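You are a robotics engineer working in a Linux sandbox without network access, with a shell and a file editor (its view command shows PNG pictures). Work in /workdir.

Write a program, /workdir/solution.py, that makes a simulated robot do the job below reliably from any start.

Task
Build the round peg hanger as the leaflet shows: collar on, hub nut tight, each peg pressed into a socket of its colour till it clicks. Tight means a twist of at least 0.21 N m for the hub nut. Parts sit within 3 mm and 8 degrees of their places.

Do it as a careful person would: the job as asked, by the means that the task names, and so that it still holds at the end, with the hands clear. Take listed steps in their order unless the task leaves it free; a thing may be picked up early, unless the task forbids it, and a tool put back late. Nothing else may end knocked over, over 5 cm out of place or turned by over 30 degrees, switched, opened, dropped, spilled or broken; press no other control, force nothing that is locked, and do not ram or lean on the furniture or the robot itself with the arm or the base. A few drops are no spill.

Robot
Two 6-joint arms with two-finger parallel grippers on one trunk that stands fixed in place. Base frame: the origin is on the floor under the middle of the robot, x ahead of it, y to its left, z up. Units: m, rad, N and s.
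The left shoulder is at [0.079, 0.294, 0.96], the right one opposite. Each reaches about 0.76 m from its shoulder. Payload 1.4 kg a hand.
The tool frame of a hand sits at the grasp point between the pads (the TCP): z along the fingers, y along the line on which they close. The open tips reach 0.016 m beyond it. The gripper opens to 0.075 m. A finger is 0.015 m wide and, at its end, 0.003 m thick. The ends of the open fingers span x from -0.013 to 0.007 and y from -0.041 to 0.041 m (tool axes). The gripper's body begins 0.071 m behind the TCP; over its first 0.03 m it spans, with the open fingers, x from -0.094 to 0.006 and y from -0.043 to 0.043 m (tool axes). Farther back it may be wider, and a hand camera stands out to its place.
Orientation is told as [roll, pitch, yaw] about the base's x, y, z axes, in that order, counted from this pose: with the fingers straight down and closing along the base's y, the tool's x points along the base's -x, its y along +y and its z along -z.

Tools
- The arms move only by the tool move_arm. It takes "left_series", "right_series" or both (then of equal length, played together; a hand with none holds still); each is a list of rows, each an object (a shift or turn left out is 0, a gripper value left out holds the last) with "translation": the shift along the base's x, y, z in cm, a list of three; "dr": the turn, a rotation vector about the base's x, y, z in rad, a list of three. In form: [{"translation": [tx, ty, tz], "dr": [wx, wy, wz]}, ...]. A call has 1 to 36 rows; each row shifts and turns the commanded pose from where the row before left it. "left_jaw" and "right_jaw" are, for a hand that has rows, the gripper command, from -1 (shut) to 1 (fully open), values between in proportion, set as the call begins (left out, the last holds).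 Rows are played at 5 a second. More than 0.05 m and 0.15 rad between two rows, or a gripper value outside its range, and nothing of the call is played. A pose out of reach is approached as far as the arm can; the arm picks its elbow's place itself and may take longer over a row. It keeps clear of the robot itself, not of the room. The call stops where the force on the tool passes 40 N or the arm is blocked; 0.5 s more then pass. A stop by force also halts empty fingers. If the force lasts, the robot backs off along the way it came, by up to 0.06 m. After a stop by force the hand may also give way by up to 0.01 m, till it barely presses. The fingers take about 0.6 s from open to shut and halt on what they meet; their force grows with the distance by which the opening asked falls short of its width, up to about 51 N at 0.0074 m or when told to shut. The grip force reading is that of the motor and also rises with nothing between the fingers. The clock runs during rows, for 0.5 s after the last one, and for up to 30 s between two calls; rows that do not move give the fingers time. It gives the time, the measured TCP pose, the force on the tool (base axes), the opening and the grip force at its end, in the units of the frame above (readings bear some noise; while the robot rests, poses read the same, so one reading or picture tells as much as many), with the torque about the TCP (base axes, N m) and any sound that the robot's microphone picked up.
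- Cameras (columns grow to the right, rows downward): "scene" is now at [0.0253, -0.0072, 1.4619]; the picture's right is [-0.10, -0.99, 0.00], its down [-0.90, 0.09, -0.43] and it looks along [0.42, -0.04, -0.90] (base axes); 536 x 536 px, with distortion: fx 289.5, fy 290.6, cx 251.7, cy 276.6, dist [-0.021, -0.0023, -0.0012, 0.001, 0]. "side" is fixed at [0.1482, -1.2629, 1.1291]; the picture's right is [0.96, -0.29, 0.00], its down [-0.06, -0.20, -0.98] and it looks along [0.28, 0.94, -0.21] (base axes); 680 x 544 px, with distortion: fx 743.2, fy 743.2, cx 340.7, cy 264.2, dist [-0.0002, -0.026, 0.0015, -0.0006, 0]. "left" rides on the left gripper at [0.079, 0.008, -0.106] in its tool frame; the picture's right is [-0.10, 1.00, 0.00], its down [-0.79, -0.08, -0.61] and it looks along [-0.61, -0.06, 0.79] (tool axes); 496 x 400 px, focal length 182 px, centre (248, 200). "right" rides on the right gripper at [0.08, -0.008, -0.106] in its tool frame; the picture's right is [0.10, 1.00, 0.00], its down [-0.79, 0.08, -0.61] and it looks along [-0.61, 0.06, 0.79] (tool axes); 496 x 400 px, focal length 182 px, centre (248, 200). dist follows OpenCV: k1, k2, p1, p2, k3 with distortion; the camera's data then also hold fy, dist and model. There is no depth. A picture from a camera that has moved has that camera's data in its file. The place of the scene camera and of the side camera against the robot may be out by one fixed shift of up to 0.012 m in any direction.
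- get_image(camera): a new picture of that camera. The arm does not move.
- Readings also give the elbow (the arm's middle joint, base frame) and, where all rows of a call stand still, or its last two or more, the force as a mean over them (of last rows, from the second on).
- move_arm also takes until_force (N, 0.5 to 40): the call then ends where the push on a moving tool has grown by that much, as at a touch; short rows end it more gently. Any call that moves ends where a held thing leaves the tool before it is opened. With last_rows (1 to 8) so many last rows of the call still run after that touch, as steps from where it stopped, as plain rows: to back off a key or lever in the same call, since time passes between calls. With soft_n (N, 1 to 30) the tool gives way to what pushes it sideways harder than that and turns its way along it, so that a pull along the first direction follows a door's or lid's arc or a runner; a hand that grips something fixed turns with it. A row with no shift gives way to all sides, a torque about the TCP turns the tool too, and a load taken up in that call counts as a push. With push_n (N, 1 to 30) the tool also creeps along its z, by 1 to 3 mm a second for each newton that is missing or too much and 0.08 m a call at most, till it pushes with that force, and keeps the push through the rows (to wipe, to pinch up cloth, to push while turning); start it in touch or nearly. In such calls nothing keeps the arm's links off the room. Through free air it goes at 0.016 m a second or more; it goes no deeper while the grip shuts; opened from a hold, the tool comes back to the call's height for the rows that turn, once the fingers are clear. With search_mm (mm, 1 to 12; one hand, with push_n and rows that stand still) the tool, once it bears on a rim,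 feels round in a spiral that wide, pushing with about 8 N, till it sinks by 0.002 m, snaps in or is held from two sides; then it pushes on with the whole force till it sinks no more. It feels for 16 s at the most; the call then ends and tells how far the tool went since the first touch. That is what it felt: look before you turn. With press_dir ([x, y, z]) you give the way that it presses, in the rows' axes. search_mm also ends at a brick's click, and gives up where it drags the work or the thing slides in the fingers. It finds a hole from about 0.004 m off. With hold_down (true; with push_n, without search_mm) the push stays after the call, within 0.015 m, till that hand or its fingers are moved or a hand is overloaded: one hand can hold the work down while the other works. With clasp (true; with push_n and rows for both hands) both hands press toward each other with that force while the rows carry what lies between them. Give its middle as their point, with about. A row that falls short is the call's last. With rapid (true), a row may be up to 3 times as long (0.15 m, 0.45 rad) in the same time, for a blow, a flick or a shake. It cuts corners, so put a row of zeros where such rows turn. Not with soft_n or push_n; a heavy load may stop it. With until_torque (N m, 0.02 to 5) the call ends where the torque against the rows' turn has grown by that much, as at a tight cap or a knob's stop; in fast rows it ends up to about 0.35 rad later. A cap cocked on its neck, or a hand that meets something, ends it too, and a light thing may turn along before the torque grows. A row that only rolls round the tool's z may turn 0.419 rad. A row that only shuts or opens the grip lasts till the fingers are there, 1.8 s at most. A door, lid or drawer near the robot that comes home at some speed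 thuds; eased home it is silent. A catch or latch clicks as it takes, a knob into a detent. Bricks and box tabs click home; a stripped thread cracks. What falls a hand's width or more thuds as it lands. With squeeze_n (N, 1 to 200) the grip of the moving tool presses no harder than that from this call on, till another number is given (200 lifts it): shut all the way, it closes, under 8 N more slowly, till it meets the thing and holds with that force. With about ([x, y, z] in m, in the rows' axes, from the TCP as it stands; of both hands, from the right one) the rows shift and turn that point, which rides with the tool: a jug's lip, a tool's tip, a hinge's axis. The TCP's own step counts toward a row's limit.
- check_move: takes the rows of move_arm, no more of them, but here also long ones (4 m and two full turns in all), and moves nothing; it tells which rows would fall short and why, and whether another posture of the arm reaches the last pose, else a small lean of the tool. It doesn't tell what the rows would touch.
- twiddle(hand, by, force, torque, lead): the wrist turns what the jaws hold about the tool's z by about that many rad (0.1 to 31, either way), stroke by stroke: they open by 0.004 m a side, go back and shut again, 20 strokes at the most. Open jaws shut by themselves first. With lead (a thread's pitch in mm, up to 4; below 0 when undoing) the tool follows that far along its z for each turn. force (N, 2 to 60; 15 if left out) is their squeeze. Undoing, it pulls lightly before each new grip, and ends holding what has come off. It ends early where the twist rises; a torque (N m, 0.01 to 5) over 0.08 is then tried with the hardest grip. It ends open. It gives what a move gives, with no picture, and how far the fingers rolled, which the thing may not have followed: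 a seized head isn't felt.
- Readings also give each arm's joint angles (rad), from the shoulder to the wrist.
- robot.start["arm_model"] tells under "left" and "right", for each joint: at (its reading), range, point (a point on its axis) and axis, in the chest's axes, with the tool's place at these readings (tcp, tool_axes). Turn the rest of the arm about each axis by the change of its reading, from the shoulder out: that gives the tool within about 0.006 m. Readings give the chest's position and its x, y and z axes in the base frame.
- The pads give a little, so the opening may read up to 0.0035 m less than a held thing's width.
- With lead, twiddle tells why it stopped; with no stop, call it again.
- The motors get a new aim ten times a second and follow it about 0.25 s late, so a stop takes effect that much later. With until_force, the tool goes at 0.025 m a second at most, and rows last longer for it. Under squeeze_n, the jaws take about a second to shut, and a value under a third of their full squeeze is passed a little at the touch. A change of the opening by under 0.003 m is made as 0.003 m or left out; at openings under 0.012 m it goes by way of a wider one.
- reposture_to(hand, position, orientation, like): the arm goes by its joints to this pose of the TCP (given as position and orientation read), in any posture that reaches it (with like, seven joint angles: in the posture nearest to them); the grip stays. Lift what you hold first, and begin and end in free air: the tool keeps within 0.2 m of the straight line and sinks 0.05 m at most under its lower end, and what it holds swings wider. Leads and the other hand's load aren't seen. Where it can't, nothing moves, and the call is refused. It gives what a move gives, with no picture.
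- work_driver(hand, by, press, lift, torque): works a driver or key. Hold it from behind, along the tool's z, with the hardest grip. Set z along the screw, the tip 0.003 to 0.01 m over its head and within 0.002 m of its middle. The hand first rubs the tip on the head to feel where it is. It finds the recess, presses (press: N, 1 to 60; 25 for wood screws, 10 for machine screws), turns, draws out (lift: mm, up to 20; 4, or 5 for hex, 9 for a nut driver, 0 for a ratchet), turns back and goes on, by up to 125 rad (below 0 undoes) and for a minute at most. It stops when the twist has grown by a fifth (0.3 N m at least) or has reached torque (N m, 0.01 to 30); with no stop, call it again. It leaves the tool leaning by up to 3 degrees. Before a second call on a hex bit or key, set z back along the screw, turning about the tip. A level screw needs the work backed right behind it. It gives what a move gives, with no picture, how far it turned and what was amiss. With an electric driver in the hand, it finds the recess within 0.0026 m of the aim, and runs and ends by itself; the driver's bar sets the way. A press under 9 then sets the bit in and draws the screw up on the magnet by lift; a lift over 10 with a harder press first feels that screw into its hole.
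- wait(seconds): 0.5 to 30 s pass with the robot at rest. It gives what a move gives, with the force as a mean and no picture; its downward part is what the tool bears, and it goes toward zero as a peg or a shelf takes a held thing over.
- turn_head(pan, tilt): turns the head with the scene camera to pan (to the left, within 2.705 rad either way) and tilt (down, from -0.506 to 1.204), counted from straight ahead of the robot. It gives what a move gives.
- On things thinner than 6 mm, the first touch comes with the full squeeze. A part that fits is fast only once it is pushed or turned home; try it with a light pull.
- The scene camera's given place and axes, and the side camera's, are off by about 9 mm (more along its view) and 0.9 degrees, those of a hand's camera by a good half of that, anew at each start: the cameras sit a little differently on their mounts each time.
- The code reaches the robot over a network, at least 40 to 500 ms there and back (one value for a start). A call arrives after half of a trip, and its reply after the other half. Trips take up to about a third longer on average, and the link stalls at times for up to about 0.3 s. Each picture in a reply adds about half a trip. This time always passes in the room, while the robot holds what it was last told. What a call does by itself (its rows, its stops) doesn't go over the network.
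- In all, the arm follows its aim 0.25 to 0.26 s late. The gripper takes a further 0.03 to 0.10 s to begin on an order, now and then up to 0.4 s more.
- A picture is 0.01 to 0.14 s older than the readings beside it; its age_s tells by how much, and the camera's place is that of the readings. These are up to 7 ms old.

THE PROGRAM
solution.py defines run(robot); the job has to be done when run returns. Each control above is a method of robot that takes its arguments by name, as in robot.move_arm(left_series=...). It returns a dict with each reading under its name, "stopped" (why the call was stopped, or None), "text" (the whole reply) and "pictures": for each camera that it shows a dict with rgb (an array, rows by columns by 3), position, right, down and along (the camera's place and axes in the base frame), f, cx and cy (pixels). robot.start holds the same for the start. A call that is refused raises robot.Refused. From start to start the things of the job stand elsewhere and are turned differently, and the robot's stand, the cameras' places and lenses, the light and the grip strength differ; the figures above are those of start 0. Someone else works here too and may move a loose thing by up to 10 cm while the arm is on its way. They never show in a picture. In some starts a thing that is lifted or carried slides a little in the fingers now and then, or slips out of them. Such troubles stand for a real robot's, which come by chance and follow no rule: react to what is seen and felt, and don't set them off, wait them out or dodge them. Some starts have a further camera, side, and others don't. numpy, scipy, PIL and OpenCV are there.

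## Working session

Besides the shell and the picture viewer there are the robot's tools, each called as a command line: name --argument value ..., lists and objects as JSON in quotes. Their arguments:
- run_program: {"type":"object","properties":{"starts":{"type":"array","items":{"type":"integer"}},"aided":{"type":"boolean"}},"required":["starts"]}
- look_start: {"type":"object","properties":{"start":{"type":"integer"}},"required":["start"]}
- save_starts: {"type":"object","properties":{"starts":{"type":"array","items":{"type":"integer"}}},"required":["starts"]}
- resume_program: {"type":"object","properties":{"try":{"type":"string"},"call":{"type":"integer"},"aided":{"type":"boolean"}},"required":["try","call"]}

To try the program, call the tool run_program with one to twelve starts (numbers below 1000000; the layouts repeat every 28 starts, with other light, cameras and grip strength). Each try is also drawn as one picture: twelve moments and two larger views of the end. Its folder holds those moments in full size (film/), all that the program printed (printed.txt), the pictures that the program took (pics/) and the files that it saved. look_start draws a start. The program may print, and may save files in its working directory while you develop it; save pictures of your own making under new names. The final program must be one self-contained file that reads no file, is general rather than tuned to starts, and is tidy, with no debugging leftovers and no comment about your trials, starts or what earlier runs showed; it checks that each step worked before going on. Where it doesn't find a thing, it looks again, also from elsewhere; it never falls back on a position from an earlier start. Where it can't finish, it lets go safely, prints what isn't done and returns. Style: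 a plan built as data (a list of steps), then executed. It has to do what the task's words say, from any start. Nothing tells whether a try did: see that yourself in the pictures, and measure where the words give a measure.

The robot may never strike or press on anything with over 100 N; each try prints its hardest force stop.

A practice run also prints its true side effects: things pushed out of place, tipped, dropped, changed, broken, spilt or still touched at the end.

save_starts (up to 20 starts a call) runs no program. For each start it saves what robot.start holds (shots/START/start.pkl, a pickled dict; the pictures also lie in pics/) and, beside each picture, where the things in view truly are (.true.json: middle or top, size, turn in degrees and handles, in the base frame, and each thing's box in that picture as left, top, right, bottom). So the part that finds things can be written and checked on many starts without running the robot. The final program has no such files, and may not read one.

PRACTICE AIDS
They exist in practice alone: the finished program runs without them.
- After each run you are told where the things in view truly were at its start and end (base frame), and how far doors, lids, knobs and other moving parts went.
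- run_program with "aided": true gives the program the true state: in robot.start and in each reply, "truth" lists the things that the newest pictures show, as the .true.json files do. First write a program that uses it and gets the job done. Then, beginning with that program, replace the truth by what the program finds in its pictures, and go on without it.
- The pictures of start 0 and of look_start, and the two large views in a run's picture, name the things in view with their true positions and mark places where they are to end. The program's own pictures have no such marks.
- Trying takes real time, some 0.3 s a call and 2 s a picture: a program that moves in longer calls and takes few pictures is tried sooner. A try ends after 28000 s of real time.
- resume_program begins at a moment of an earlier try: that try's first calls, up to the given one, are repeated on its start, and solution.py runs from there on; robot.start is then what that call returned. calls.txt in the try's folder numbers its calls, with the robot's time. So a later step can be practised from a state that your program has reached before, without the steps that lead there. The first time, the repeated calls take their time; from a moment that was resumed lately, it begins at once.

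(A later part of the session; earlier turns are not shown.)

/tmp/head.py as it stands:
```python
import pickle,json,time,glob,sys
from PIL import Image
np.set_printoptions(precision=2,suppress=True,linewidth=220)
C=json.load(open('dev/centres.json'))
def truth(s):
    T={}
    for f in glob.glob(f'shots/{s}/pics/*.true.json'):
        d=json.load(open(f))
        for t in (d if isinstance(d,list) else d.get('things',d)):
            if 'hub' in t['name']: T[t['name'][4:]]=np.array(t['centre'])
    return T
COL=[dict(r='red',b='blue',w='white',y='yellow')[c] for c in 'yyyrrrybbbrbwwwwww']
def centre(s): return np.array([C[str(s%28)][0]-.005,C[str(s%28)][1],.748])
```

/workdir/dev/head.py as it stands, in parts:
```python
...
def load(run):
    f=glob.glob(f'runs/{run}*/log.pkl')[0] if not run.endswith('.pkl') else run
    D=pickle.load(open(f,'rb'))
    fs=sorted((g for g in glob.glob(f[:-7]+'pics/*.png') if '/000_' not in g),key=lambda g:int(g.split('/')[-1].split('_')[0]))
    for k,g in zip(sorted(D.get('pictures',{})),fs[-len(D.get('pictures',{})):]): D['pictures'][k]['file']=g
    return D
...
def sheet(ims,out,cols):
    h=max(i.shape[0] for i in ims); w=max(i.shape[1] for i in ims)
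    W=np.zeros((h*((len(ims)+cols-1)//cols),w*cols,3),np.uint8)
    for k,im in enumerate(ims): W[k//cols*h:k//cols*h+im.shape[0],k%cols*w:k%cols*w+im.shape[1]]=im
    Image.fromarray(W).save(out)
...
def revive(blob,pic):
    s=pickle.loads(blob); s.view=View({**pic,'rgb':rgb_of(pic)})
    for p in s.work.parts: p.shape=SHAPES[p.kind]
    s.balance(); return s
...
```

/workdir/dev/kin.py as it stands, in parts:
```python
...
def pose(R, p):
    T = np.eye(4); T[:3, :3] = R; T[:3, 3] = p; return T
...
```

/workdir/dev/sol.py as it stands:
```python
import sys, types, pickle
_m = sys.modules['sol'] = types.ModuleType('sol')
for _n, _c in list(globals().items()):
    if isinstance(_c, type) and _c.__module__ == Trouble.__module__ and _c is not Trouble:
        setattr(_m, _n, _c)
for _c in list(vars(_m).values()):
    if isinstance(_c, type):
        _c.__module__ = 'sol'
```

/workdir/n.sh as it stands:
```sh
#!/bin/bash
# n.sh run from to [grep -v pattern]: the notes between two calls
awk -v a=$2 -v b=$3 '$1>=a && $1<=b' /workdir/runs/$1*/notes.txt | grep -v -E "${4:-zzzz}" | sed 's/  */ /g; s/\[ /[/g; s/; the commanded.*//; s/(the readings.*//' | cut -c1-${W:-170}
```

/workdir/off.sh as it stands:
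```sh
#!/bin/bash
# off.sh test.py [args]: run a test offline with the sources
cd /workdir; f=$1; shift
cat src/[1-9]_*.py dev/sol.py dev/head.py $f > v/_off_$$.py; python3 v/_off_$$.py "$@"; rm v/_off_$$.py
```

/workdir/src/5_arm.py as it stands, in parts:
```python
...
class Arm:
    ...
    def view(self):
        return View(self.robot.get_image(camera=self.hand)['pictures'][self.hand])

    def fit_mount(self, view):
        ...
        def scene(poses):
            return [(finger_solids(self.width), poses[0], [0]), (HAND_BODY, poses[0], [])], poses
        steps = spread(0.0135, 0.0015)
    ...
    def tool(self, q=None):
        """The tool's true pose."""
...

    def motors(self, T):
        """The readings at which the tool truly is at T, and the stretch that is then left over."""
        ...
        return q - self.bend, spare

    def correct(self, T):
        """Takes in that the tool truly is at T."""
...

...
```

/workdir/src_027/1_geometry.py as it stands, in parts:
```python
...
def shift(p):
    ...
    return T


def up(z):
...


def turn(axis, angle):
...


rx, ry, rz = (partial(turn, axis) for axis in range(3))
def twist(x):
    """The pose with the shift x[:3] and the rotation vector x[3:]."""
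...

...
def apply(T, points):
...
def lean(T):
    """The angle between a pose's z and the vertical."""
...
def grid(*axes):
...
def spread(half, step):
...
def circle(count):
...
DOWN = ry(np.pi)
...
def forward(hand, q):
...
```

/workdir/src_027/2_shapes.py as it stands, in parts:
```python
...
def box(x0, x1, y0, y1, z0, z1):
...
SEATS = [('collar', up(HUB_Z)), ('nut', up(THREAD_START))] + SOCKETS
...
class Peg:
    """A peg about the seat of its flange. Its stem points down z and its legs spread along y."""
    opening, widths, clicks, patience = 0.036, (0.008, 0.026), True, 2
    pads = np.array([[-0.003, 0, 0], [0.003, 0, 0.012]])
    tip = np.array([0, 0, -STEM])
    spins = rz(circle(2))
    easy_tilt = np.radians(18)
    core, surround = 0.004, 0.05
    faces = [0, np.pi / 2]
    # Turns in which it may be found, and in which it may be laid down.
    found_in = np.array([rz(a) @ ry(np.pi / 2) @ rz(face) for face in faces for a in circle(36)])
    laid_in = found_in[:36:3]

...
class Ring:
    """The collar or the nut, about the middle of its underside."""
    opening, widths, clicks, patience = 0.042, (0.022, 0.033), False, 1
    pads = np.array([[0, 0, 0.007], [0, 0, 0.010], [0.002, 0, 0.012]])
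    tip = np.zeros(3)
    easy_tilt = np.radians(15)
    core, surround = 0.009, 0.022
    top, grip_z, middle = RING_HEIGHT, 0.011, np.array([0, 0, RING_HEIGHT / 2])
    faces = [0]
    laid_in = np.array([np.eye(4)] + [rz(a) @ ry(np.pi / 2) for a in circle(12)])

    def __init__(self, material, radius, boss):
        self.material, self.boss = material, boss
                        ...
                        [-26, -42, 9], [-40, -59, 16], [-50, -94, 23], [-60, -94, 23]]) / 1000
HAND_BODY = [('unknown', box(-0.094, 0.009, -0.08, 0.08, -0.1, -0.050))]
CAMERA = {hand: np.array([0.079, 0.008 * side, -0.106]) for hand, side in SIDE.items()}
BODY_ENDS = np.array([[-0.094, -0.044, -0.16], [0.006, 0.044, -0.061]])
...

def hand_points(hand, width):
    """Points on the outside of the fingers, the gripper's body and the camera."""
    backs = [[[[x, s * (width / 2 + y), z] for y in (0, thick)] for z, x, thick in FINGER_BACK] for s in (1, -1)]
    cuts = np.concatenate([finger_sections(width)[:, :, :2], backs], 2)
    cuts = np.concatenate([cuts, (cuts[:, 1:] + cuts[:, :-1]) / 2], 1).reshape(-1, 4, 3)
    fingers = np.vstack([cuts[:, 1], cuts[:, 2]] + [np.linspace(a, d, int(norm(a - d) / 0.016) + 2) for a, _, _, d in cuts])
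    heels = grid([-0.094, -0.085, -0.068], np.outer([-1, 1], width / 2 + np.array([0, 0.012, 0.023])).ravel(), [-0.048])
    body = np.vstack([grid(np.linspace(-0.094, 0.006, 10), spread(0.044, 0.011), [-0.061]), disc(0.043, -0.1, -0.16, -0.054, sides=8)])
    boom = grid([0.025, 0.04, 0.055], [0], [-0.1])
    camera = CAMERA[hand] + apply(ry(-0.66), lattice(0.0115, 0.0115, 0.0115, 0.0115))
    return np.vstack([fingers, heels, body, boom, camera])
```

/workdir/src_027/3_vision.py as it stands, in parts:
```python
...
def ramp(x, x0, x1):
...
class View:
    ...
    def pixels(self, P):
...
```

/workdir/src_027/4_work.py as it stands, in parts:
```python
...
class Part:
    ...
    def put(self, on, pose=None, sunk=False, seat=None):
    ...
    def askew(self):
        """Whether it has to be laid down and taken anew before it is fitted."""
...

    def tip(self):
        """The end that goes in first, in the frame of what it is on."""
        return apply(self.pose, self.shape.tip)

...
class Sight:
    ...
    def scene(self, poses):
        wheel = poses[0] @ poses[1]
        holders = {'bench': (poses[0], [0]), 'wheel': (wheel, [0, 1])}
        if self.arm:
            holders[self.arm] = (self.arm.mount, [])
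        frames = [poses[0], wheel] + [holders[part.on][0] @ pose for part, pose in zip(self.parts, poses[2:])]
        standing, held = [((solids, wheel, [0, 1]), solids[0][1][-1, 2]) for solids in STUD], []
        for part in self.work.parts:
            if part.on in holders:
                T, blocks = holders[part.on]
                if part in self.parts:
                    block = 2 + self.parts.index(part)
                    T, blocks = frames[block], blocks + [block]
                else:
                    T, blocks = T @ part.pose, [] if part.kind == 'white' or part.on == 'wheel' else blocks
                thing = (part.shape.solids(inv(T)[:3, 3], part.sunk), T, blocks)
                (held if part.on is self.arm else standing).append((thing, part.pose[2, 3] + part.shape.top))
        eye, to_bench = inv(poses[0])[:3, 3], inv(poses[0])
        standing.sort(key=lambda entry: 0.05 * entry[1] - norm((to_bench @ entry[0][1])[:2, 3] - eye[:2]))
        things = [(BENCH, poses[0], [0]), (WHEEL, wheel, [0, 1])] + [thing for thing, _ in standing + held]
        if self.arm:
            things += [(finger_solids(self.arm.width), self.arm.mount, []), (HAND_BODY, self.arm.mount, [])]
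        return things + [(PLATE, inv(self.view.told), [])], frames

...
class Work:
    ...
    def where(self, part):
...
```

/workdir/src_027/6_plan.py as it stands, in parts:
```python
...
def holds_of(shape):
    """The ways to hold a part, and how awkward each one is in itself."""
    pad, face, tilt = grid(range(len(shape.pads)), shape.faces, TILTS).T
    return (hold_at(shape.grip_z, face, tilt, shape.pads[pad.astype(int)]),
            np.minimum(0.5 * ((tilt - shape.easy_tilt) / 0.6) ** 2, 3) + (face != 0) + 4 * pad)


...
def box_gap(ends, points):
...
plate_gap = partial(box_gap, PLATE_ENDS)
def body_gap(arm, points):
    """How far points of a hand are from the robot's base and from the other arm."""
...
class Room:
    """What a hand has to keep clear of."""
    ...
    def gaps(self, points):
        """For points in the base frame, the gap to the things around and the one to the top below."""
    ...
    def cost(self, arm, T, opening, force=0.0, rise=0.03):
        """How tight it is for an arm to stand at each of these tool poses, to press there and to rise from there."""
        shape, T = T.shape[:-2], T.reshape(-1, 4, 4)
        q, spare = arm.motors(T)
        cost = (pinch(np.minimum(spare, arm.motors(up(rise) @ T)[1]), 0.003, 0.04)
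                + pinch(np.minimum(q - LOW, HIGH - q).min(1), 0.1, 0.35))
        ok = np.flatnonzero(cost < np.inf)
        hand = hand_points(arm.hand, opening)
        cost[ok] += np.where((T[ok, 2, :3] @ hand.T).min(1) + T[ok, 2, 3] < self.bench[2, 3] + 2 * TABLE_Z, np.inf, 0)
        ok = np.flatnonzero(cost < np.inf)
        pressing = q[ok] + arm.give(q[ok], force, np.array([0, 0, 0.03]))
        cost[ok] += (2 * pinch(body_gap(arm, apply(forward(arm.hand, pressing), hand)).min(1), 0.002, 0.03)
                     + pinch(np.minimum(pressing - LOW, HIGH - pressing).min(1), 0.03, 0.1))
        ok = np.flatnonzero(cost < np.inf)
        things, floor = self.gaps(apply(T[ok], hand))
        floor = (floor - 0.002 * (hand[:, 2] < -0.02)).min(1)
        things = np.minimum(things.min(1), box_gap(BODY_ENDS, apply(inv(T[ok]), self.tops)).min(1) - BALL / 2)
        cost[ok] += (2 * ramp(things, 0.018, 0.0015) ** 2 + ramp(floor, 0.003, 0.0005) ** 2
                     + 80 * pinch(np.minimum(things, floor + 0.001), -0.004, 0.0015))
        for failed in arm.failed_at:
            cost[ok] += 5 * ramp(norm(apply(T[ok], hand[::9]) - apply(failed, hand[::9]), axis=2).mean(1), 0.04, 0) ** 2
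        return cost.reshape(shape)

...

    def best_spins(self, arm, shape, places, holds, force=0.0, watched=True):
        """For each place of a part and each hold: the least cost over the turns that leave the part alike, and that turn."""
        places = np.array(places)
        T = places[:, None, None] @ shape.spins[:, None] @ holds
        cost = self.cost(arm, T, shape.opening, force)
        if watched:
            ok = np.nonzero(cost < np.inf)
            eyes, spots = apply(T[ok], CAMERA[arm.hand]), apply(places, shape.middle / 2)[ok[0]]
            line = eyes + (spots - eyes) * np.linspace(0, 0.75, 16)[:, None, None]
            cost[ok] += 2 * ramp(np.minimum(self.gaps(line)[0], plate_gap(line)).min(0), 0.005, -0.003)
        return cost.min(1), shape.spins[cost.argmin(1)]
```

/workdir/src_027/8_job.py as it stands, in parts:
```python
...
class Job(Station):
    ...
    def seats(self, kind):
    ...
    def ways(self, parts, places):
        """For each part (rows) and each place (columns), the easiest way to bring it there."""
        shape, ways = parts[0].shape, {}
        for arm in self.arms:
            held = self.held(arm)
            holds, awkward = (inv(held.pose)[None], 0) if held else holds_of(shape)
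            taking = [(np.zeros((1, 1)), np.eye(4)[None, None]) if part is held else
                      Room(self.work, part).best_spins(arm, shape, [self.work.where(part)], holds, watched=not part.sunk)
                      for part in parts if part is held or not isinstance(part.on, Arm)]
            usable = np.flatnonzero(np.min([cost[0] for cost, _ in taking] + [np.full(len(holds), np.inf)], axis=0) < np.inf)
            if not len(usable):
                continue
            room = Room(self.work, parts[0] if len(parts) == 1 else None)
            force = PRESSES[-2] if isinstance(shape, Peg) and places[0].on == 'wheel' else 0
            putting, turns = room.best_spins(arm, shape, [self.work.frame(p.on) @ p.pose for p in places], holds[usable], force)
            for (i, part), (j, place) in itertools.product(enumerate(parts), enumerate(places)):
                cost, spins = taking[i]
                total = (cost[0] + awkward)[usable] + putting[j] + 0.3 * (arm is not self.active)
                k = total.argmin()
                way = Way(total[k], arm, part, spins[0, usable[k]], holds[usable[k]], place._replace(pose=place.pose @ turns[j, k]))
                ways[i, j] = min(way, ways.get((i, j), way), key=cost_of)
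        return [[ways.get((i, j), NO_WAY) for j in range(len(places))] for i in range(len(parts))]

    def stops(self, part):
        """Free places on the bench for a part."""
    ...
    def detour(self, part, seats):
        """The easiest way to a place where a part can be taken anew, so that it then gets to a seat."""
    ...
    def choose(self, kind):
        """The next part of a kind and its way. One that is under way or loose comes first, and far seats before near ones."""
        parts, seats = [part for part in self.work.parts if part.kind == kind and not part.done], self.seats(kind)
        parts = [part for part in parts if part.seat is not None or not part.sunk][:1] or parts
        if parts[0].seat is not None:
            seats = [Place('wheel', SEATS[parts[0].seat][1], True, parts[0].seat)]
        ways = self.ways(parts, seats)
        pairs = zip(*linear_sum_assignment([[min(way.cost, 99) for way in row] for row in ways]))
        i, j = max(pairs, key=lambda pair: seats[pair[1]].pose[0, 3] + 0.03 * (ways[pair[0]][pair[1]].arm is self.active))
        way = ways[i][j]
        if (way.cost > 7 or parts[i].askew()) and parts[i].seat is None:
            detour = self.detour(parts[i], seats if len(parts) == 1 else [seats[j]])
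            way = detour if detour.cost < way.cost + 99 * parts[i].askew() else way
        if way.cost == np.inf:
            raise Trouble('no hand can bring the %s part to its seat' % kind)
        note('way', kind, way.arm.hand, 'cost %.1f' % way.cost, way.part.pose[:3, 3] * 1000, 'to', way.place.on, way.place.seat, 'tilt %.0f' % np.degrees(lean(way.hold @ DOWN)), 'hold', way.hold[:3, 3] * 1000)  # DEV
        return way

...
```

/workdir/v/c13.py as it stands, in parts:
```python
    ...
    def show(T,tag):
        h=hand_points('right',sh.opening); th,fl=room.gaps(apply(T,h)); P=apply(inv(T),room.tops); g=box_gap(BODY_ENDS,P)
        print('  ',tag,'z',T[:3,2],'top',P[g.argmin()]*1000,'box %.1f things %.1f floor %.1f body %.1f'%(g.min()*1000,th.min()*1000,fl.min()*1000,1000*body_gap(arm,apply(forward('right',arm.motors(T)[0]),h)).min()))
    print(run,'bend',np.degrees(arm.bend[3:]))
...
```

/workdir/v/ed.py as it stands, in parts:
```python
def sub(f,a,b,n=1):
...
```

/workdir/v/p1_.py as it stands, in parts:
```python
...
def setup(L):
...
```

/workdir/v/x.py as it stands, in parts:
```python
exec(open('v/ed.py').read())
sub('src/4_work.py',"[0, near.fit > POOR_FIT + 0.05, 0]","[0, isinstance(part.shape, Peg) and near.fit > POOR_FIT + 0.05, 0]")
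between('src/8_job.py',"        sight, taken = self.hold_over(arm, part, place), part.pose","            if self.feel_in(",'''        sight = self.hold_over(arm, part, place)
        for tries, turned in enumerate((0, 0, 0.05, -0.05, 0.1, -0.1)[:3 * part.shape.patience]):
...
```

```bash
cd /workdir && ./off.sh v/show.py 027_start525 0 3 46 48 50 52 64 102; cat v/c14.py | head -50; python3 - <<'EOF'
import json,glob
for f in sorted(glob.glob('/workdir/shots/21/pics/*.true.json')):
    d=json.load(open(f)); d=d if isinstance(d,list) else d.get('things',d)
    for t in d:
        if 'nut' in t['name']: print(f,t)
EOF
```

```text
exec(open('v/p1_.py').read().split('def sim')[0])
job=setup(21); w=job.work; w.parts[0].put('wheel',SEATS[0][1],True,0); nut=w.parts[1]; room=Room(w,nut); W=w.where(nut); c=apply(W,np.array([0,0,.0105])); ax=W[:3,2]
arm=job.arms[1]; arm.bend[3:]=np.radians([-2.4,-1.2,-1.5])*float(sys.argv[1])
yaw,pitch,roll=grid(circle(72),np.radians(np.arange(-60,61,4)),np.radians(np.arange(-48,49,4))).T
R=rz(yaw)@ry(pitch)@rx(roll)@DOWN; skew=np.degrees(np.arcsin(np.abs(R[:,:3,1]@ax)))
out=[]
for op,pad in ((.042,[0,0,.007]),(.042,[0,0,.010]),(.036,[0,0,.010]),(.042,[.003,0,.012]),(.028,[0,0,.02])):
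    T=shift(c)@R@shift(-np.array(pad)); q,spare=arm.motors(T); ok=np.flatnonzero((spare>.01)&(np.minimum(q-LOW,HIGH-q).min(1)>.1)); h=hand_points('right',op)
    body=np.concatenate([body_gap(arm,apply(forward('right',q[k]),h)).min(1) for k in np.array_split(ok,20)]); ok,body=ok[body>0],body[body>0]
    th,fl=room.gaps(apply(T[ok],h)); th=np.minimum(th.min(1),box_gap(BODY_ENDS,apply(inv(T[ok]),room.tops)).min(1)-BALL/2)
    tips=fl[:,h[:,2]>-.02].min(1); heel=fl[:,h[:,2]<=-.02].min(1)
    sc=np.min([body,th,tips*3+.003,heel],0); print('opening',op,pad)
    for lo,hi in ((0,5),(5,12),(12,20),(20,30),(30,45),(60,75),(75,90)):
        m=np.flatnonzero((skew[ok]>=lo)&(skew[ok]<hi))
        if len(m):
            k=m[sc[m].argmax()]; i=ok[k]; print('  skew %2.0f ypr %4.0f %3.0f %3.0f: body %.1f things %.1f tips %.1f heel %.1f'%(skew[i],*np.degrees([yaw[i],pitch[i],roll[i]]),*(1000*np.array([body[k],th[k],tips[k],heel[k]]))))
/workdir/shots/21/pics/000_left.true.json {'name': 'hub nut', 'centre': [0.181, -0.353, 0.752], 'size': [0.028, 0.028, 0.016], 'yaw': -88.0, 'tilt': 48, 'foot_top_z': [0.734, 0.77]}
/workdir/shots/21/pics/000_right.true.json {'name': 'hub nut', 'centre': [0.181, -0.353, 0.752], 'size': [0.028, 0.028, 0.016], 'yaw': -88.0, 'tilt': 48, 'foot_top_z': [0.734, 0.77], 'box': [330, 54, 353, 79]}
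/workdir/shots/21/pics/000_scene.true.json {'name': 'hub nut', 'centre': [0.181, -0.353, 0.752], 'size': [0.028, 0.028, 0.016], 'yaw': -88.0, 'tilt': 48, 'foot_top_z': [0.734, 0.77]}
/workdir/shots/21/pics/000_side.true.json {'name': 'hub nut', 'centre': [0.181, -0.353, 0.752], 'size': [0.028, 0.028, 0.016], 'yaw': -88.0, 'tilt': 48, 'foot_top_z': [0.734, 0.77], 'box': [303, 398, 322, 417]}
```

View /workdir/v/a.png

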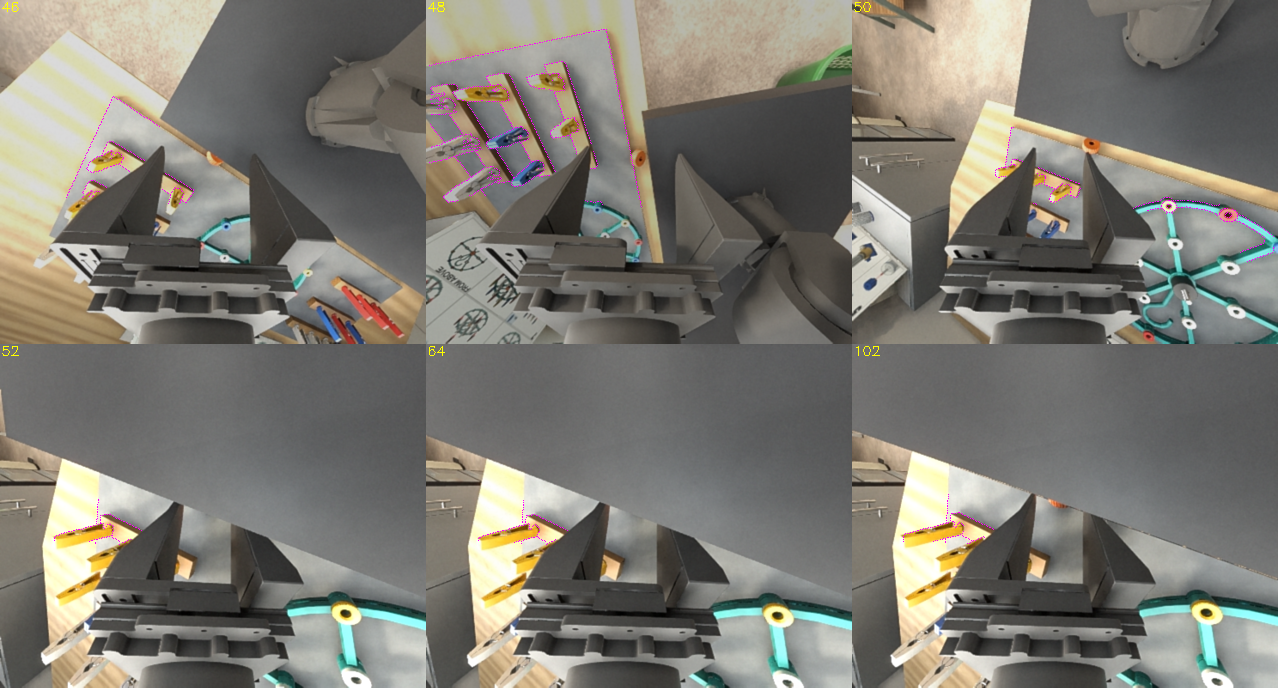

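```bash
cd /workdir && cat v/p1_.py; cat > v/h1.py <<'EOF'
exec(open('v/p1_.py').read().split('def sim')[0])
for bend in (0,1,-1):
    job=setup(21); w=job.work; w.parts[0].put('wheel',SEATS[0][1],True,0); nut=w.parts[1]; nut.doubts=1
    job.arms[1].bend[3:]=np.radians([-2.4,-1.2,-1.5])*bend
    def best(part):
        return min(job.ways([part],job.stops(part))[0],key=cost_of)
    t=time.time(); b=best(nut); print('bend',bend,'with all: %.1f'%b.cost,'%.1fs'%(time.time()-t))
    for p in sorted(w.parts[2:],key=lambda p:norm(p.pose[:2,3]-nut.pose[:2,3]))[:2]:
        was=p.on; p.on=None; b=best(nut); T=w.where(nut)@b.spin@b.hold
        print('  without',p.kind,p.pose[:2,3]*1000,'%.1f'%b.cost,'ypr',np.degrees(Rotation.from_matrix((T@DOWN)[:3,:3]).as_euler('ZYX')),'hold',b.hold[:3,3]*1000,'to',b.place.pose[:3,3]*1000)
        p.on=was
        d=job.detour(p,job.seats(p.kind)); print('     peg aside %.1f'%d.cost,d.place.pose[:3,3]*1000,d.place.pose[:3,2],'tilt %.0f'%np.degrees(lean(d.hold@DOWN)))
EOF
./off.sh v/h1.py
```

```text
class R: pass
AX={3:(48,-88),14:(48,-88),21:(48,180),20:(28,-88),25:(28,-88),7:(90,-90),9:(90,178)}
def setup(L):
    r=R(); r.start=pickle.load(open(f'shots/{L}/start.pkl','rb')); job=Job(r); w=job.work; w.bench=shift(centre(L)); tr=truth(L)
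    for p in w.parts:
        t,a=np.radians(AX.get(L,(0,0)) if p.kind=='nut' else (0,0))
        p.put('bench',shift(tr[p.kind]-centre(L))@rz(a)@ry(t)@shift(-p.shape.middle)); p.doubts=int(p.shape.leans(p.pose))
    w.parts+=[Part(c,'bench',h) for c,h in zip(COL,RACK_HOLES)]
    return job
def note(*a): pass
def sim(job,kind):
    out=''
    for _ in range(3):
        try: way=job.choose(kind)
        except Trouble as t: return out+kind[0].upper()+'XXX '
        job.active=way.arm; way.part.put(*way.place); way.part.doubts=0; t=np.degrees(np.arctan2(-way.hold[2,0],-way.hold[2,2]))
        out+='%s%s%.0f%s:%.0f%s'%(kind[0],way.arm.hand[0].upper(),-t,'f' if abs(way.hold[0,1])>.5 else '',way.cost,' ' if way.place.seat is not None else '>')
        if way.place.seat is not None: return out
    return out+'LOOP '
for L in range(28):
    t=time.time(); job=setup(L); out=sim(job,'collar')+sim(job,'nut')
    print(L,centre(L)[:2],out,round(time.time()-t,1),flush=True)
bend 0 with all: 19.1 0.4s
  without yellow [ -75. -222.] 6.2 ypr [ 1.84 22.06 -4.01] hold [ 6.58  0.   13.39] to [-100. -178.   14.]
     peg aside 17.2 [-100.   197.     6.2] [-0. -1.  0.] tilt 40
  without yellow [ -75. -277.] 19.1 ypr [  9.07  23.48 -20.02] hold [11.96  0.   13.22] to [-96.   176.93  14.  ]
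     peg aside 17.3 [-100.   197.     6.2] [-0. -1.  0.] tilt 40
bend 1 with all: 21.0 0.3s
  without yellow [ -75. -222.] 6.6 ypr [-0. 17.  0.] hold [ 6.34  0.   13.96] to [-100.  178.   14.]
     peg aside 17.7 [-100.   197.     6.2] [-0. -1.  0.] tilt 40
  without yellow [ -75. -277.] 21.0 ypr [  7.3   22.95 -16.02] hold [11.96  0.   13.22] to [-100. -178.   14.]
     peg aside 17.8 [-100.   197.     6.2] [-0. -1.  0.] tilt 40
bend -1 with all: 19.1 0.3s
  without yellow [ -75. -222.] 6.8 ypr [ 1.84 22.06 -4.01] hold [ 6.58  0.   13.39] to [-100. -178.   14.]
     peg aside 17.1 [-100.   197.     6.2] [-0. -1.  0.] tilt 40
  without yellow [ -75. -277.] 19.1 ypr [  9.07  23.48 -20.02] hold [11.96  0.   13.22] to [-96.   176.93  14.  ]
     peg aside 17.1 [-100.   197.     6.2] [-0. -1.  0.] tilt 40
```

```bash
cd /workdir && cat > v/e5.py <<'EOF'
def note(*a): pass
np.set_printoptions(precision=1,suppress=True,linewidth=220)
D=load(sys.argv[1]); a,b=int(sys.argv[2]),int(sys.argv[3])
last={n:b for c,n,b in D['sights']}
for m in D['moves']:
    if a<=m['call']<=b:
        n=max(k for k in last if k is not None and k<=m['call']+1); s=revive(last[n],D['pictures'][n]); arm=s.arm; W=s.work
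        if arm is None: continue
        arm.correct(s.tool()); room=Room(W,W.parts[1])
        T=arm.tool(m['q']); H=hand_points(arm.hand,m['width']); g,f=room.gaps(apply(T,H)); P=apply(inv(T),room.tops); k=box_gap(BODY_ENDS,P).argmin()
        print(m['call'],n,'tcp',(inv(W.bench)@T)[:3,3]*1000,'ypr',np.degrees(Rotation.from_matrix((T@DOWN)[:3,:3]).as_euler('ZYX')),'aim-q',(arm.tool(m['aims'][-1])-T)[:3,3]*1000,m['force'],'gap %.1f'%(g.min()*1000),H[g.argmin()]*1000,'floor %.1f'%(f.min()*1000),'top',P[k]*1000,'plate %.1f'%(1000*plate_gap(apply(T,H)).min()))
EOF
./off.sh v/e5.py 027_start525 49 56 | sed 's/  */ /g'; ./off.sh v/e5.py 027_start525 101 104 | sed 's/  */ /g';  ./n.sh 026_start469 40 75 | grep -v nudge | cut -c1-130 | head -20; ./off.sh v/e5.py 026_start469 49 58 | sed 's/  */ /g'
```

```text
49 50 tcp [-152.4 -188.8 160.3] ypr [ -0.9 22.4 -27. ] aim-q [-4.3 1.2 1.1] [0.0, -0.5, -0.2] gap 242.5 [-94. 44. -48.] floor 140.6 top [-181.5 -15.8 37.4] plate 26.6
51 52 tcp [-161.9 -186.6 45.1] ypr [ 0.4 22.7 -26.2] aim-q [-1.7 -0.1 -2. ] [1.1, -0.7, 1.7] gap 13.4 [-68. -44. -48.] floor 27.5 top [-71.4 -56.2 -32. ] plate 1.8
53 52 tcp [-157.8 -194.7 26.5] ypr [ -0.3 23.6 -26.4] aim-q [ 9.5 -4.8 -8.8] [-1.3, 5.9, 8.8] gap 3.1 [-68. -44. -48.] floor 8.7 top [-59.7 -55.5 -51. ] plate 10.7
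54 52 tcp [-157.5 -195.1 26.3] ypr [ -0.6 24.3 -26.2] aim-q [ 2.9 -7.6 -11. ] [0.7, 6.4, 14.0] gap 2.6 [-68. -44. -48.] floor 8.5 top [-58.7 -54.9 -52.2] plate 11.0
55 52 tcp [-157. -195.4 26.2] ypr [ -0.9 25.3 -26.2] aim-q [ 0.3 -7.9 -12.4] [3.5, 6.9, 14.6] gap 2.2 [-62.6 -40.6 -45.3] floor 7.4 top [-57.1 -54.7 -53.4] plate 11.4
56 52 tcp [-157.6 -195.3 26.4] ypr [ -2.1 26.4 -26.8] aim-q [ 0.3 -7.9 -13.2] [3.1, 5.9, 14.4] gap 1.2 [-68. -44. -48.] floor 5.2 top [-56.7 -54.4 -54.8] plate 10.6
101 102 tcp [-159. -186.1 46.6] ypr [ 0.7 23.1 -25.1] aim-q [-1.4 0.4 -0.3] [0.3, -2.3, 1.6] gap 13.5 [-68. -44. -48.] floor 29.3 top [-68.8 -55.5 -30.9] plate 3.5
103 102 tcp [-155.3 -192.9 32.2] ypr [ 0. 23.9 -26. ] aim-q [ 5.3 -8.4 -13.4] [2.8, 7.1, 13.6] gap 6.0 [-65.1 -43.9 -51.1] floor 12.7 top [-59.2 -54.6 -44.9] plate 10.5
104 102 tcp [-157.5 -193.5 32.5] ypr [ -0.3 25.8 -26.1] aim-q [ -3. -10. -17.5] [4.9, 9.8, 20.8] gap 4.6 [-68. -44. -48.] floor 12.9 top [-59.3 -55. -47.7] plate 8.4
 41 100 look 0 [552 951] [624 1075] jump [0. 1.4 -1. ] wheel [0. -0.2 0.1]
 41 100 again fit 0.71 [-0.8 -1. 0. ]
 43 103 look 0 [349 891] [393 1057] jump [-0.6 -0.1 0.6] wheel [0.2 -0.6 -0.5]
 43 103 again fit 0.78 [0. 0.8 0. ]
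 47 107 look 0 [190 691] [212 881] jump [0.1 0.6 -0.1] wheel [0.3 -0.3 -0.5]
 47 107 again fit 0.81 [-1. 0.3 0. ]
 47 107 grip width 28.6 [-1.3 0.2 -0.8 -6.6 -2.2 5.5]
 50 116 look 0 [408 904] [444 1045] jump [-1.8 -2. -1.1] wheel [0.2 0.2 -0.1]
 52 118 look 0 [343 998] [368 1212] jump [-1.7 -0.8 0.6] wheel [0.2 0. -0.3]
 52 118 in hand 0.83 0.84 [-0.5 1. 50. ] aside 0.0
 54 121 look 0 [333 1024] [350 1272] jump [0.3 0.3 -0.2] wheel [0.3 0.1 -0.7]
 54 121 off [2.1 -0.7 5.1] lean [-0.1 0.2]
 56 123 look 0 [325 1022] [348 1260] jump [0.5 0.4 -0.4] wheel [0.3 0.2 -0.8]
 56 123 off [0.4 -1.5 4.5] lean [0.4 0.4]
 58 125 look 0 [314 1010] [336 1257] jump [0.4 -0.1 0.5] wheel [0.1 0.2 -0.7]
 58 125 off [-0.1 -0.1 -4.2] lean [0.7 -0.1]
 59 130 press 3.0 [-4.0, 8.8, 1.8]
 60 130 look 0 [215 964] [246 1196] jump [2.3 1.2 0.2] wheel [0.4 0.9 -2.9]
 60 130 off [0.3 -0.1 -31.5] lean [0.2 0.1]
 60 130 pressed [0.3 -0.1 -0. ]
49 50 tcp [ -1.8 -4.5 142.5] ypr [-29.9 -21.7 -1.3] aim-q [-2.2 0.1 -3.8] [2.5, -4.4, 2.2] gap 172.8 [-94. 37.3 -48. ] floor 125.7 top [125.6 201.5 26.7] plate 84.8
51 52 tcp [-4.7 1.4 76.3] ypr [-31. -19.9 0.1] aim-q [ 2. 3.5 -9.3] [0.6, -1.8, 2.3] gap 19.2 [ 5.5 13.3 15.5] floor 59.9 top [ 8.8 1.5 38.6] plate 59.8
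53 54 tcp [-0.5 1.2 64.9] ypr [-30.4 -20.1 -0.1] aim-q [ 0.3 3.2 -9.4] [-0.7, 2.3, 0.5] gap 10.2 [ 5.5 -13.3 15.5] floor 48.5 top [ 8.4 -0.6 26.7] plate 63.3
55 56 tcp [-2. 0.5 64.4] ypr [-30.8 -19.7 -0.6] aim-q [-0.5 0.3 -3.3] [2.3, -4.4, 0.4] gap 9.5 [ 5.5 13.3 15.5] floor 47.8 top [ 7.1 1.1 26.5] plate 63.1
57 58 tcp [-2.7 1.8 55.7] ypr [-30.9 -19.2 -0.3] aim-q [-2.6 4.3 -9.4] [0.9, -2.7, 2.8] gap 6.7 [ 5.5 13.3 15.5] floor 39.2 top [ 2.9 0.3 18.8] plate 62.8
```

```bash
cd /workdir && ./off.sh v/c14.py 0 2>&1 | head -42
```

```text
opening 0.042 [0, 0, 0.007]
  skew  4 ypr   15  24 -20: body 0.1 things 2.5 tips -1.6 heel 0.9
  skew 10 ypr   20  24 -12: body 4.7 things 7.3 tips 0.7 heel 8.2
  skew 12 ypr   20  28  -8: body 8.1 things 3.5 tips -0.1 heel 4.2
  skew 23 ypr   35  32  -8: body 0.8 things 3.8 tips -0.8 heel -3.1
  skew 32 ypr   45  36   0: body 0.9 things 6.6 tips -3.2 heel -5.1
  skew 61 ypr   80  32  24: body 0.4 things 4.5 tips -10.0 heel -16.7
  skew 77 ypr   80   0  32: body 1.0 things -5.5 tips -12.8 heel 16.6
opening 0.042 [0, 0, 0.01]
  skew  2 ypr   10  24 -16: body 6.5 things 2.3 tips -0.0 heel 7.3
  skew 10 ypr   20  24 -12: body 5.6 things 7.4 tips 3.4 heel 10.9
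  skew 16 ypr   25  28  -8: body 5.5 things 5.5 tips 1.8 heel 6.8
  skew 21 ypr   30  28  -4: body 4.2 things 7.0 tips 0.5 heel 9.9
  skew 32 ypr   45  32   0: body 0.2 things 9.1 tips -0.8 heel 5.0
  skew 61 ypr   80  32  24: body 0.9 things 1.9 tips -7.6 heel -14.4
  skew 75 ypr   85   0  28: body 0.3 things 1.9 tips -9.1 heel 22.4
opening 0.036 [0, 0, 0.01]
  skew  2 ypr   10  24 -16: body 6.5 things 3.9 tips 0.7 heel 8.0
  skew 12 ypr   20  24  -8: body 7.6 things 6.8 tips 2.5 heel 14.7
  skew 17 ypr   25  24  -4: body 6.5 things 8.3 tips 1.3 heel 17.7
  skew 21 ypr   30  28  -4: body 5.8 things 7.6 tips 0.3 heel 10.1
  skew 32 ypr   45  32   0: body 2.1 things 9.1 tips -0.8 heel 5.0
  skew 60 ypr   80  28  20: body 0.8 things -0.5 tips -5.9 heel -2.7
  skew 75 ypr   85   0  28: body 2.9 things 1.9 tips -7.7 heel 23.8
opening 0.042 [0.003, 0, 0.012]
  skew  2 ypr   10  24 -16: body 9.4 things 2.2 tips 0.5 heel 7.8
  skew 10 ypr   20  20 -12: body 6.3 things 8.7 tips 3.5 heel 19.0
  skew 17 ypr   25  24  -4: body 8.3 things 7.7 tips 1.2 heel 18.1
  skew 20 ypr   30  24  -4: body 5.2 things 10.1 tips 1.2 heel 18.1
  skew 32 ypr   45  32   0: body 2.3 things 6.1 tips -0.7 heel 5.2
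  skew 69 ypr  275 -32 -28: body 0.1 things 3.5 tips -6.7 heel 19.2
  skew 75 ypr   85   0  28: body 1.5 things 4.9 tips -7.4 heel 24.2
opening 0.028 [0, 0, 0.02]
  skew  2 ypr   10  24 -16: body 8.7 things 6.6 tips 8.4 heel 17.8
  skew 10 ypr   20  24 -12: body 8.7 things 9.6 tips 11.0 heel 21.2
  skew 17 ypr   25  28  -4: body 11.3 things 8.0 tips 8.9 heel 19.2
  skew 21 ypr   30  28  -4: body 9.3 things 10.7 tips 8.9 heel 19.2
  skew 33 ypr   45  32   4: body 9.2 things 10.0 tips 6.8 heel 11.2
  skew 69 ypr   80  16  28: body 8.9 things 9.4 tips 2.2 heel 20.8
  skew 79 ypr   95   0  32: body 9.5 things 13.8 tips 2.0 heel 31.4
```

```bash
cd /workdir && cat > v/h2.py <<'EOF'
D=load('027_start525'); last={n:b for c,n,b in D['sights']}; ims=[]
for n in (48,52):
    s=revive(last[n],D['pictures'][n]); im=cv2.resize(np.clip(s.view.rgb[150:]*1.5,0,255).astype(np.uint8),None,fx=1.7,fy=1.7,interpolation=cv2.INTER_CUBIC)
    for P,c in ((hand_points('right',s.arm.width),(255,0,255)),(grid([.006],spread(.08,.01),[-.061,-.071,-.08]),(0,255,0))):
        Q=apply(s.arm.mount,P); Q=Q[Q[:,2]>.03]
        for u,v in (s.view.pixels(Q)-[0,150]+.5)*1.7-.5: cv2.circle(im,(int(u),int(v)),1,c,-1)
    ims.append(im)
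sheet(ims,'v/a.png',1)
EOF
./off.sh v/h2.py
```

```text
(no output)
```

View /workdir/v/a.png

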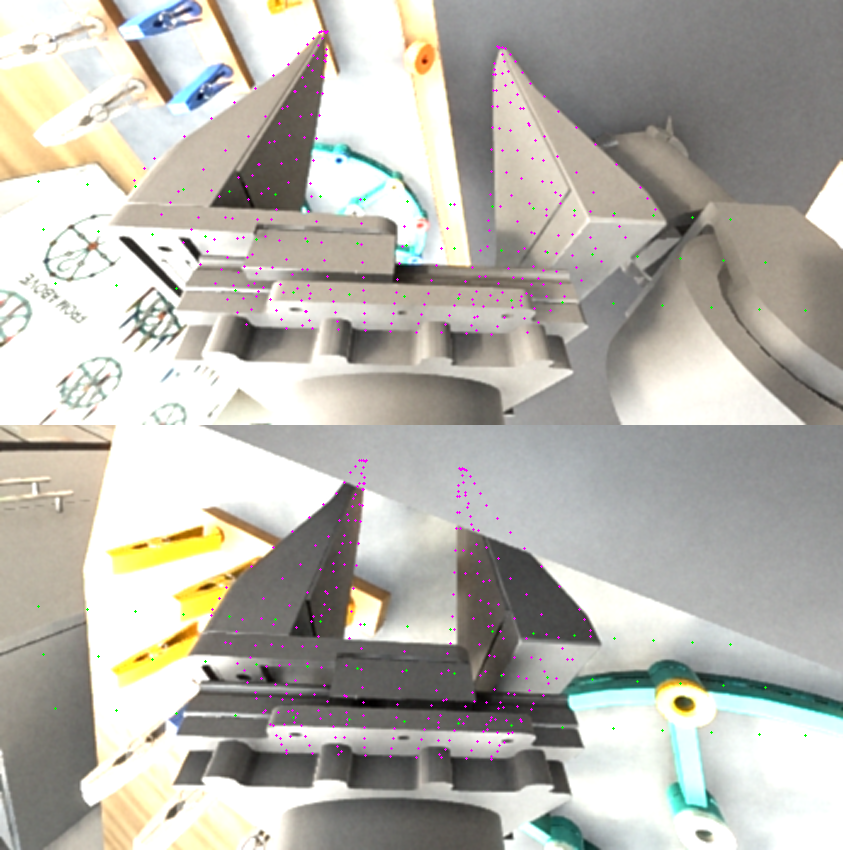

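```bash
cd /workdir && grep -n "HAND_BODY" src/*.py dev/*.py | grep -v "^dev/e" | cut -c1-170; python3 - <<'EOF'
exec(open('v/ed.py').read())
sub('src/2_shapes.py',"HAND_BODY = [('unknown', box(-0.094, 0.009, -0.08, 0.08, -0.1, -0.050))]\n","")
sub('src/2_shapes.py',"def hand_points(hand, width):","""def body_solids(width):
    half = max(width / 2 + 0.032, 0.052)
    return [('unknown', box(-0.094, 0.009, -half, half, -0.1, -0.050))]


def hand_points(hand, width):""")
sub('src/4_work.py',"(HAND_BODY, self.arm.mount, [])","(body_solids(self.arm.width), self.arm.mount, [])")
sub('src/5_arm.py',"(HAND_BODY, poses[0], [])","(body_solids(self.width), poses[0], [])")
sub('src/4_work.py','''    def tip(self):''','''    def spins(self):
        """The turns in which it may be taken. A ring that is to be laid down anyway may be taken aslant: the fingers square it."""
        if not (isinstance(self.shape, Ring) and self.askew()):
            return self.shape.spins
        return np.vstack([self.shape.spins @ up(self.shape.grip_z) @ rx(a) @ up(-self.shape.grip_z) for a in spread(0.3, 0.15)])

    def tip(self):''')
sub('src/6_plan.py','''    def best_spins(self, arm, shape, places, holds, force=0.0, watched=True):
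        """For each place of a part and each hold: the least cost over the turns that leave the part alike, and that turn."""
        places = np.array(places)
        T = places[:, None, None] @ shape.spins[:, None] @ holds
        cost = self.cost(arm, T, shape.opening, force)
''','''    def best_spins(self, arm, shape, places, spins, holds, force=0.0, watched=True):
        """For each place of a part and each hold: the least cost over the turns of the part, and that turn."""
        places = np.array(places)
        T = places[:, None, None] @ spins[:, None] @ holds
        cost = self.cost(arm, T, shape.opening, force) + (spins[:, 2, 1:2] / 0.2) ** 2
''')
sub('src/6_plan.py',"shape.spins[cost.argmin(1)]","spins[cost.argmin(1)]")
sub('src/8_job.py',"[self.work.where(part)], holds, watched","[self.work.where(part)], part.spins(), holds, watched")
sub('src/8_job.py',"for p in places], holds[usable], force)","for p in places], shape.spins, holds[usable], force)")
sub('src/6_plan.py',"(2 * ramp(things, 0.018, 0.0015) ** 2 + ramp(floor","(2 * ramp(things, 0.018, 0.0015) ** 2 + 8 * ramp(things, 0.008, 0.0015) ** 2 + ramp(floor")
EOF
cat > v/h1.py <<'EOF'
exec(open('v/p1_.py').read().split('def sim')[0])
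for bend,err in ((0,(0,0,0)),(1,(0,0,0)),(-1,(0,0,0)),(0,(0,0,.17)),(0,(0,0,-.17)),(0,(0,.15,0)),(0,(0,-.15,0))):
    job=setup(21); w=job.work; w.parts[0].put('wheel',SEATS[0][1],True,0); nut=w.parts[1]; nut.doubts=1; W0=w.where(nut)
    c=apply(nut.pose,nut.shape.middle); nut.pose=shift(c)@twist(np.r_[0,0,0,err])@shift(-c)@nut.pose
    arm=job.arms[1]; arm.bend[3:]=np.radians([-2.4,-1.2,-1.5])*bend; room=Room(w,nut); print('bend',bend,err)
    for k in range(3 if not any(err) and not bend else 1):
        t=time.time(); b=min(job.ways([nut],job.stops(nut))[0],key=cost_of); T=w.where(nut)@b.spin@b.hold; h=hand_points('right',.042)
        th,fl=room.gaps(apply(T,h))
        print('  %.1f %.1fs'%(b.cost,time.time()-t),'ypr',np.degrees(Rotation.from_matrix((T@DOWN)[:3,:3]).as_euler('ZYX')).round(),'skew %.0f'%np.degrees(np.arcsin(T[:3,1]@W0[:3,2])),'nut',(apply(inv(T)@W0,np.array([0,0,.011]))*1000).round(),'things %.1f floor %.1f body %.1f'%(th.min()*1000,fl.min()*1000,1000*body_gap(arm,apply(forward('right',arm.motors(T)[0]),h)).min()))
        arm.failed_at.append(T)
EOF
./off.sh v/h1.py
```

```text
src/2_shapes.py:139:HAND_BODY = [('unknown', box(-0.094, 0.009, -0.08, 0.08, -0.1, -0.050))]
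src/4_work.py:78:            things += [(finger_solids(self.arm.width), self.arm.mount, []), (HAND_BODY, self.arm.mount, [])]
src/5_arm.py:34:            return [(finger_solids(self.width), poses[0], [0]), (HAND_BODY, poses[0], [])], poses
dev/model.py:61:HAND_BODY = [('unknown', box(-0.094, 0.009, -0.08, 0.08, -0.1, -0.050))]
dev/model.py:78:        return [(fingers, poses[0], [0]), (HAND_BODY, poses[0], [])], poses
dev/t2.py:16:        if H is not None: th+=[(finger_solids(w),H),(HAND_BODY,H)]
bend 0 (0, 0, 0)
  8.8 1.6s ypr [ 19.  21. -13.] skew 9 nut [ 0. -0.  7.] things 9.2 floor 0.6 body 3.8
  13.8 1.5s ypr [ 19.  21. -13.] skew 9 nut [ 0. -0.  7.] things 9.2 floor 0.6 body 3.8
  18.5 1.3s ypr [26. 27. -7.] skew 17 nut [ 0. -0.  7.] things 6.8 floor -0.2 body 4.2
bend 1 (0, 0, 0)
  18.2 1.0s ypr [24. 31. -3.] skew 17 nut [-0. -0. 10.] things 3.1 floor 1.1 body 2.1
bend -1 (0, 0, 0)
  8.9 1.4s ypr [ 19.  21. -13.] skew 9 nut [ 0. -0.  7.] things 9.2 floor 0.6 body 3.0
bend 0 (0, 0, 0.17)
  10.1 1.2s ypr [ 26.  25. -10.] skew 15 nut [-0.  0.  7.] things 8.0 floor 0.2 body 2.5
bend 0 (0, 0, -0.17)
  9.9 1.0s ypr [ 20.  19. -10.] skew 11 nut [ 0. -0.  7.] things 8.4 floor 1.3 body 2.7
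bend 0 (0, 0.15, 0)
  8.0 1.3s ypr [21. 24. -9.] skew 12 nut [0. 0. 7.] things 8.0 floor 1.3 body 5.2
bend 0 (0, -0.15, 0)
  10.9 1.0s ypr [ 24.  24. -11.] skew 13 nut [-0. -0.  7.] things 7.6 floor 1.0 body 2.6
```

```bash
cd /workdir && python3 - <<'EOF'
exec(open('v/ed.py').read())
sub('src/2_shapes.py',"    pads = np.array([[-0.003, 0, 0], [0.003, 0, 0.012]])\n","    # Points of the pads by which it may be held, and how much less sure each grip is.\n    pads, pad_costs = np.array([[-0.003, 0, 0], [0.003, 0, 0.012]]), np.array([0, 4])\n")
sub('src/2_shapes.py',"    pads = np.array([[0, 0, 0.007], [0, 0, 0.010], [0.002, 0, 0.012]])\n","    pads, pad_costs = np.array([[0, 0, 0.007], [0, 0, 0.010], [0.002, 0, 0.012]]), np.array([0, 1.5, 3.5])\n")
sub('src/6_plan.py',"+ 4 * pad)","+ shape.pad_costs[pad.astype(int)])")
EOF
./off.sh v/h1.py; ./off.sh v/p1_.py
```

```text
bend 0 (0, 0, 0)
  8.8 1.6s ypr [ 19.  21. -13.] skew 9 nut [ 0. -0.  7.] things 9.2 floor 0.6 body 3.8
  13.6 1.5s ypr [ 19.  21. -13.] skew 9 nut [ 0. -0. 10.] things 9.3 floor 3.4 body 3.9
  17.6 1.4s ypr [26. 27. -7.] skew 17 nut [ 0. -0. 10.] things 6.7 floor 1.7 body 4.3
bend 1 (0, 0, 0)
  15.7 1.0s ypr [24. 31. -3.] skew 17 nut [-0. -0. 10.] things 3.1 floor 1.1 body 2.1
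bend -1 (0, 0, 0)
  8.9 1.4s ypr [ 19.  21. -13.] skew 9 nut [ 0. -0.  7.] things 9.2 floor 0.6 body 3.0
bend 0 (0, 0, 0.17)
  9.0 1.2s ypr [23. 29. -6.] skew 15 nut [-0.  0. 10.] things 6.0 floor 2.1 body 7.4
bend 0 (0, 0, -0.17)
  9.9 1.1s ypr [ 20.  19. -10.] skew 11 nut [ 0. -0.  7.] things 8.4 floor 1.3 body 2.7
bend 0 (0, 0.15, 0)
  8.0 1.3s ypr [21. 24. -9.] skew 12 nut [0. 0. 7.] things 8.0 floor 1.3 body 5.2
bend 0 (0, -0.15, 0)
  10.9 0.9s ypr [ 24.  24. -11.] skew 13 nut [-0. -0.  7.] things 7.6 floor 1.0 body 2.6
0 [ 0.54 -0.1 ] cR-30:2 nR-55:1  0.9
1 [ 0.39 -0.1 ] cL20:2 nR-0:1  1.9
2 [0.49 0.  ] cL-30:2 nR-20:1  1.3
3 [0.39 0.  ] cL20:3 nR-15:3>nL-0:1  28.8
4 [0.54 0.  ] cL-30:2 nR-30:1  1.0
5 [ 0.39 -0.15] cR10:3 nR-0:0  1.6
6 [0.49 0.  ] cL20:2 nR-20:1  1.4
7 [0.39 0.  ] cL20:2 nR-90:6>nL35:2  14.2
8 [ 0.39 -0.05] cL20:2 nR-20:1  1.8
9 [0.49 0.  ] cL20:3 nR50:5  0.5
10 [0.39 0.  ] cL20:3 nR-0:1  1.5
11 [0.49 0.  ] cL-30:2 nR-20:1  1.4
12 [ 0.44 -0.1 ] cR15:2 nR-0:0  1.9
13 [ 0.44 -0.15] cR20:2 nR-0:0  1.7
14 [ 0.34 -0.05] cL20:2 nR-20:3>nL-0:1  27.0
15 [ 0.49 -0.1 ] cR20:2 nR-0:0  1.6
16 [ 0.39 -0.1 ] cR20:2 nR-0:0  2.2
17 [ 0.49 -0.1 ] cR-55:9 nR-0:0  4.4
18 [ 0.39 -0.1 ] cR-30:2 nR-0:0  2.1
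19 [0.44 0.  ] cL20:2 nR-0:1  1.8
20 [0.49 0.05] cL-30:2 nR-0:3>nR-25:1  16.9
21 [ 0.34 -0.15] cR20:2 nR65:12>nR45:2  20.9
22 [ 0.39 -0.05] cL20:2 nR10:1  2.0
23 [ 0.54 -0.1 ] cR-40:3 nR10:1  0.8
24 [0.49 0.  ] cL30:5 nR-20:1  0.7
25 [ 0.39 -0.15] cR20:2 nR-15:5>nR-0:0  20.1
26 [ 0.49 -0.05] cR-30:2 nR5:0  1.3
27 [ 0.39 -0.1 ] cR20:2 nR15:1  1.8
```

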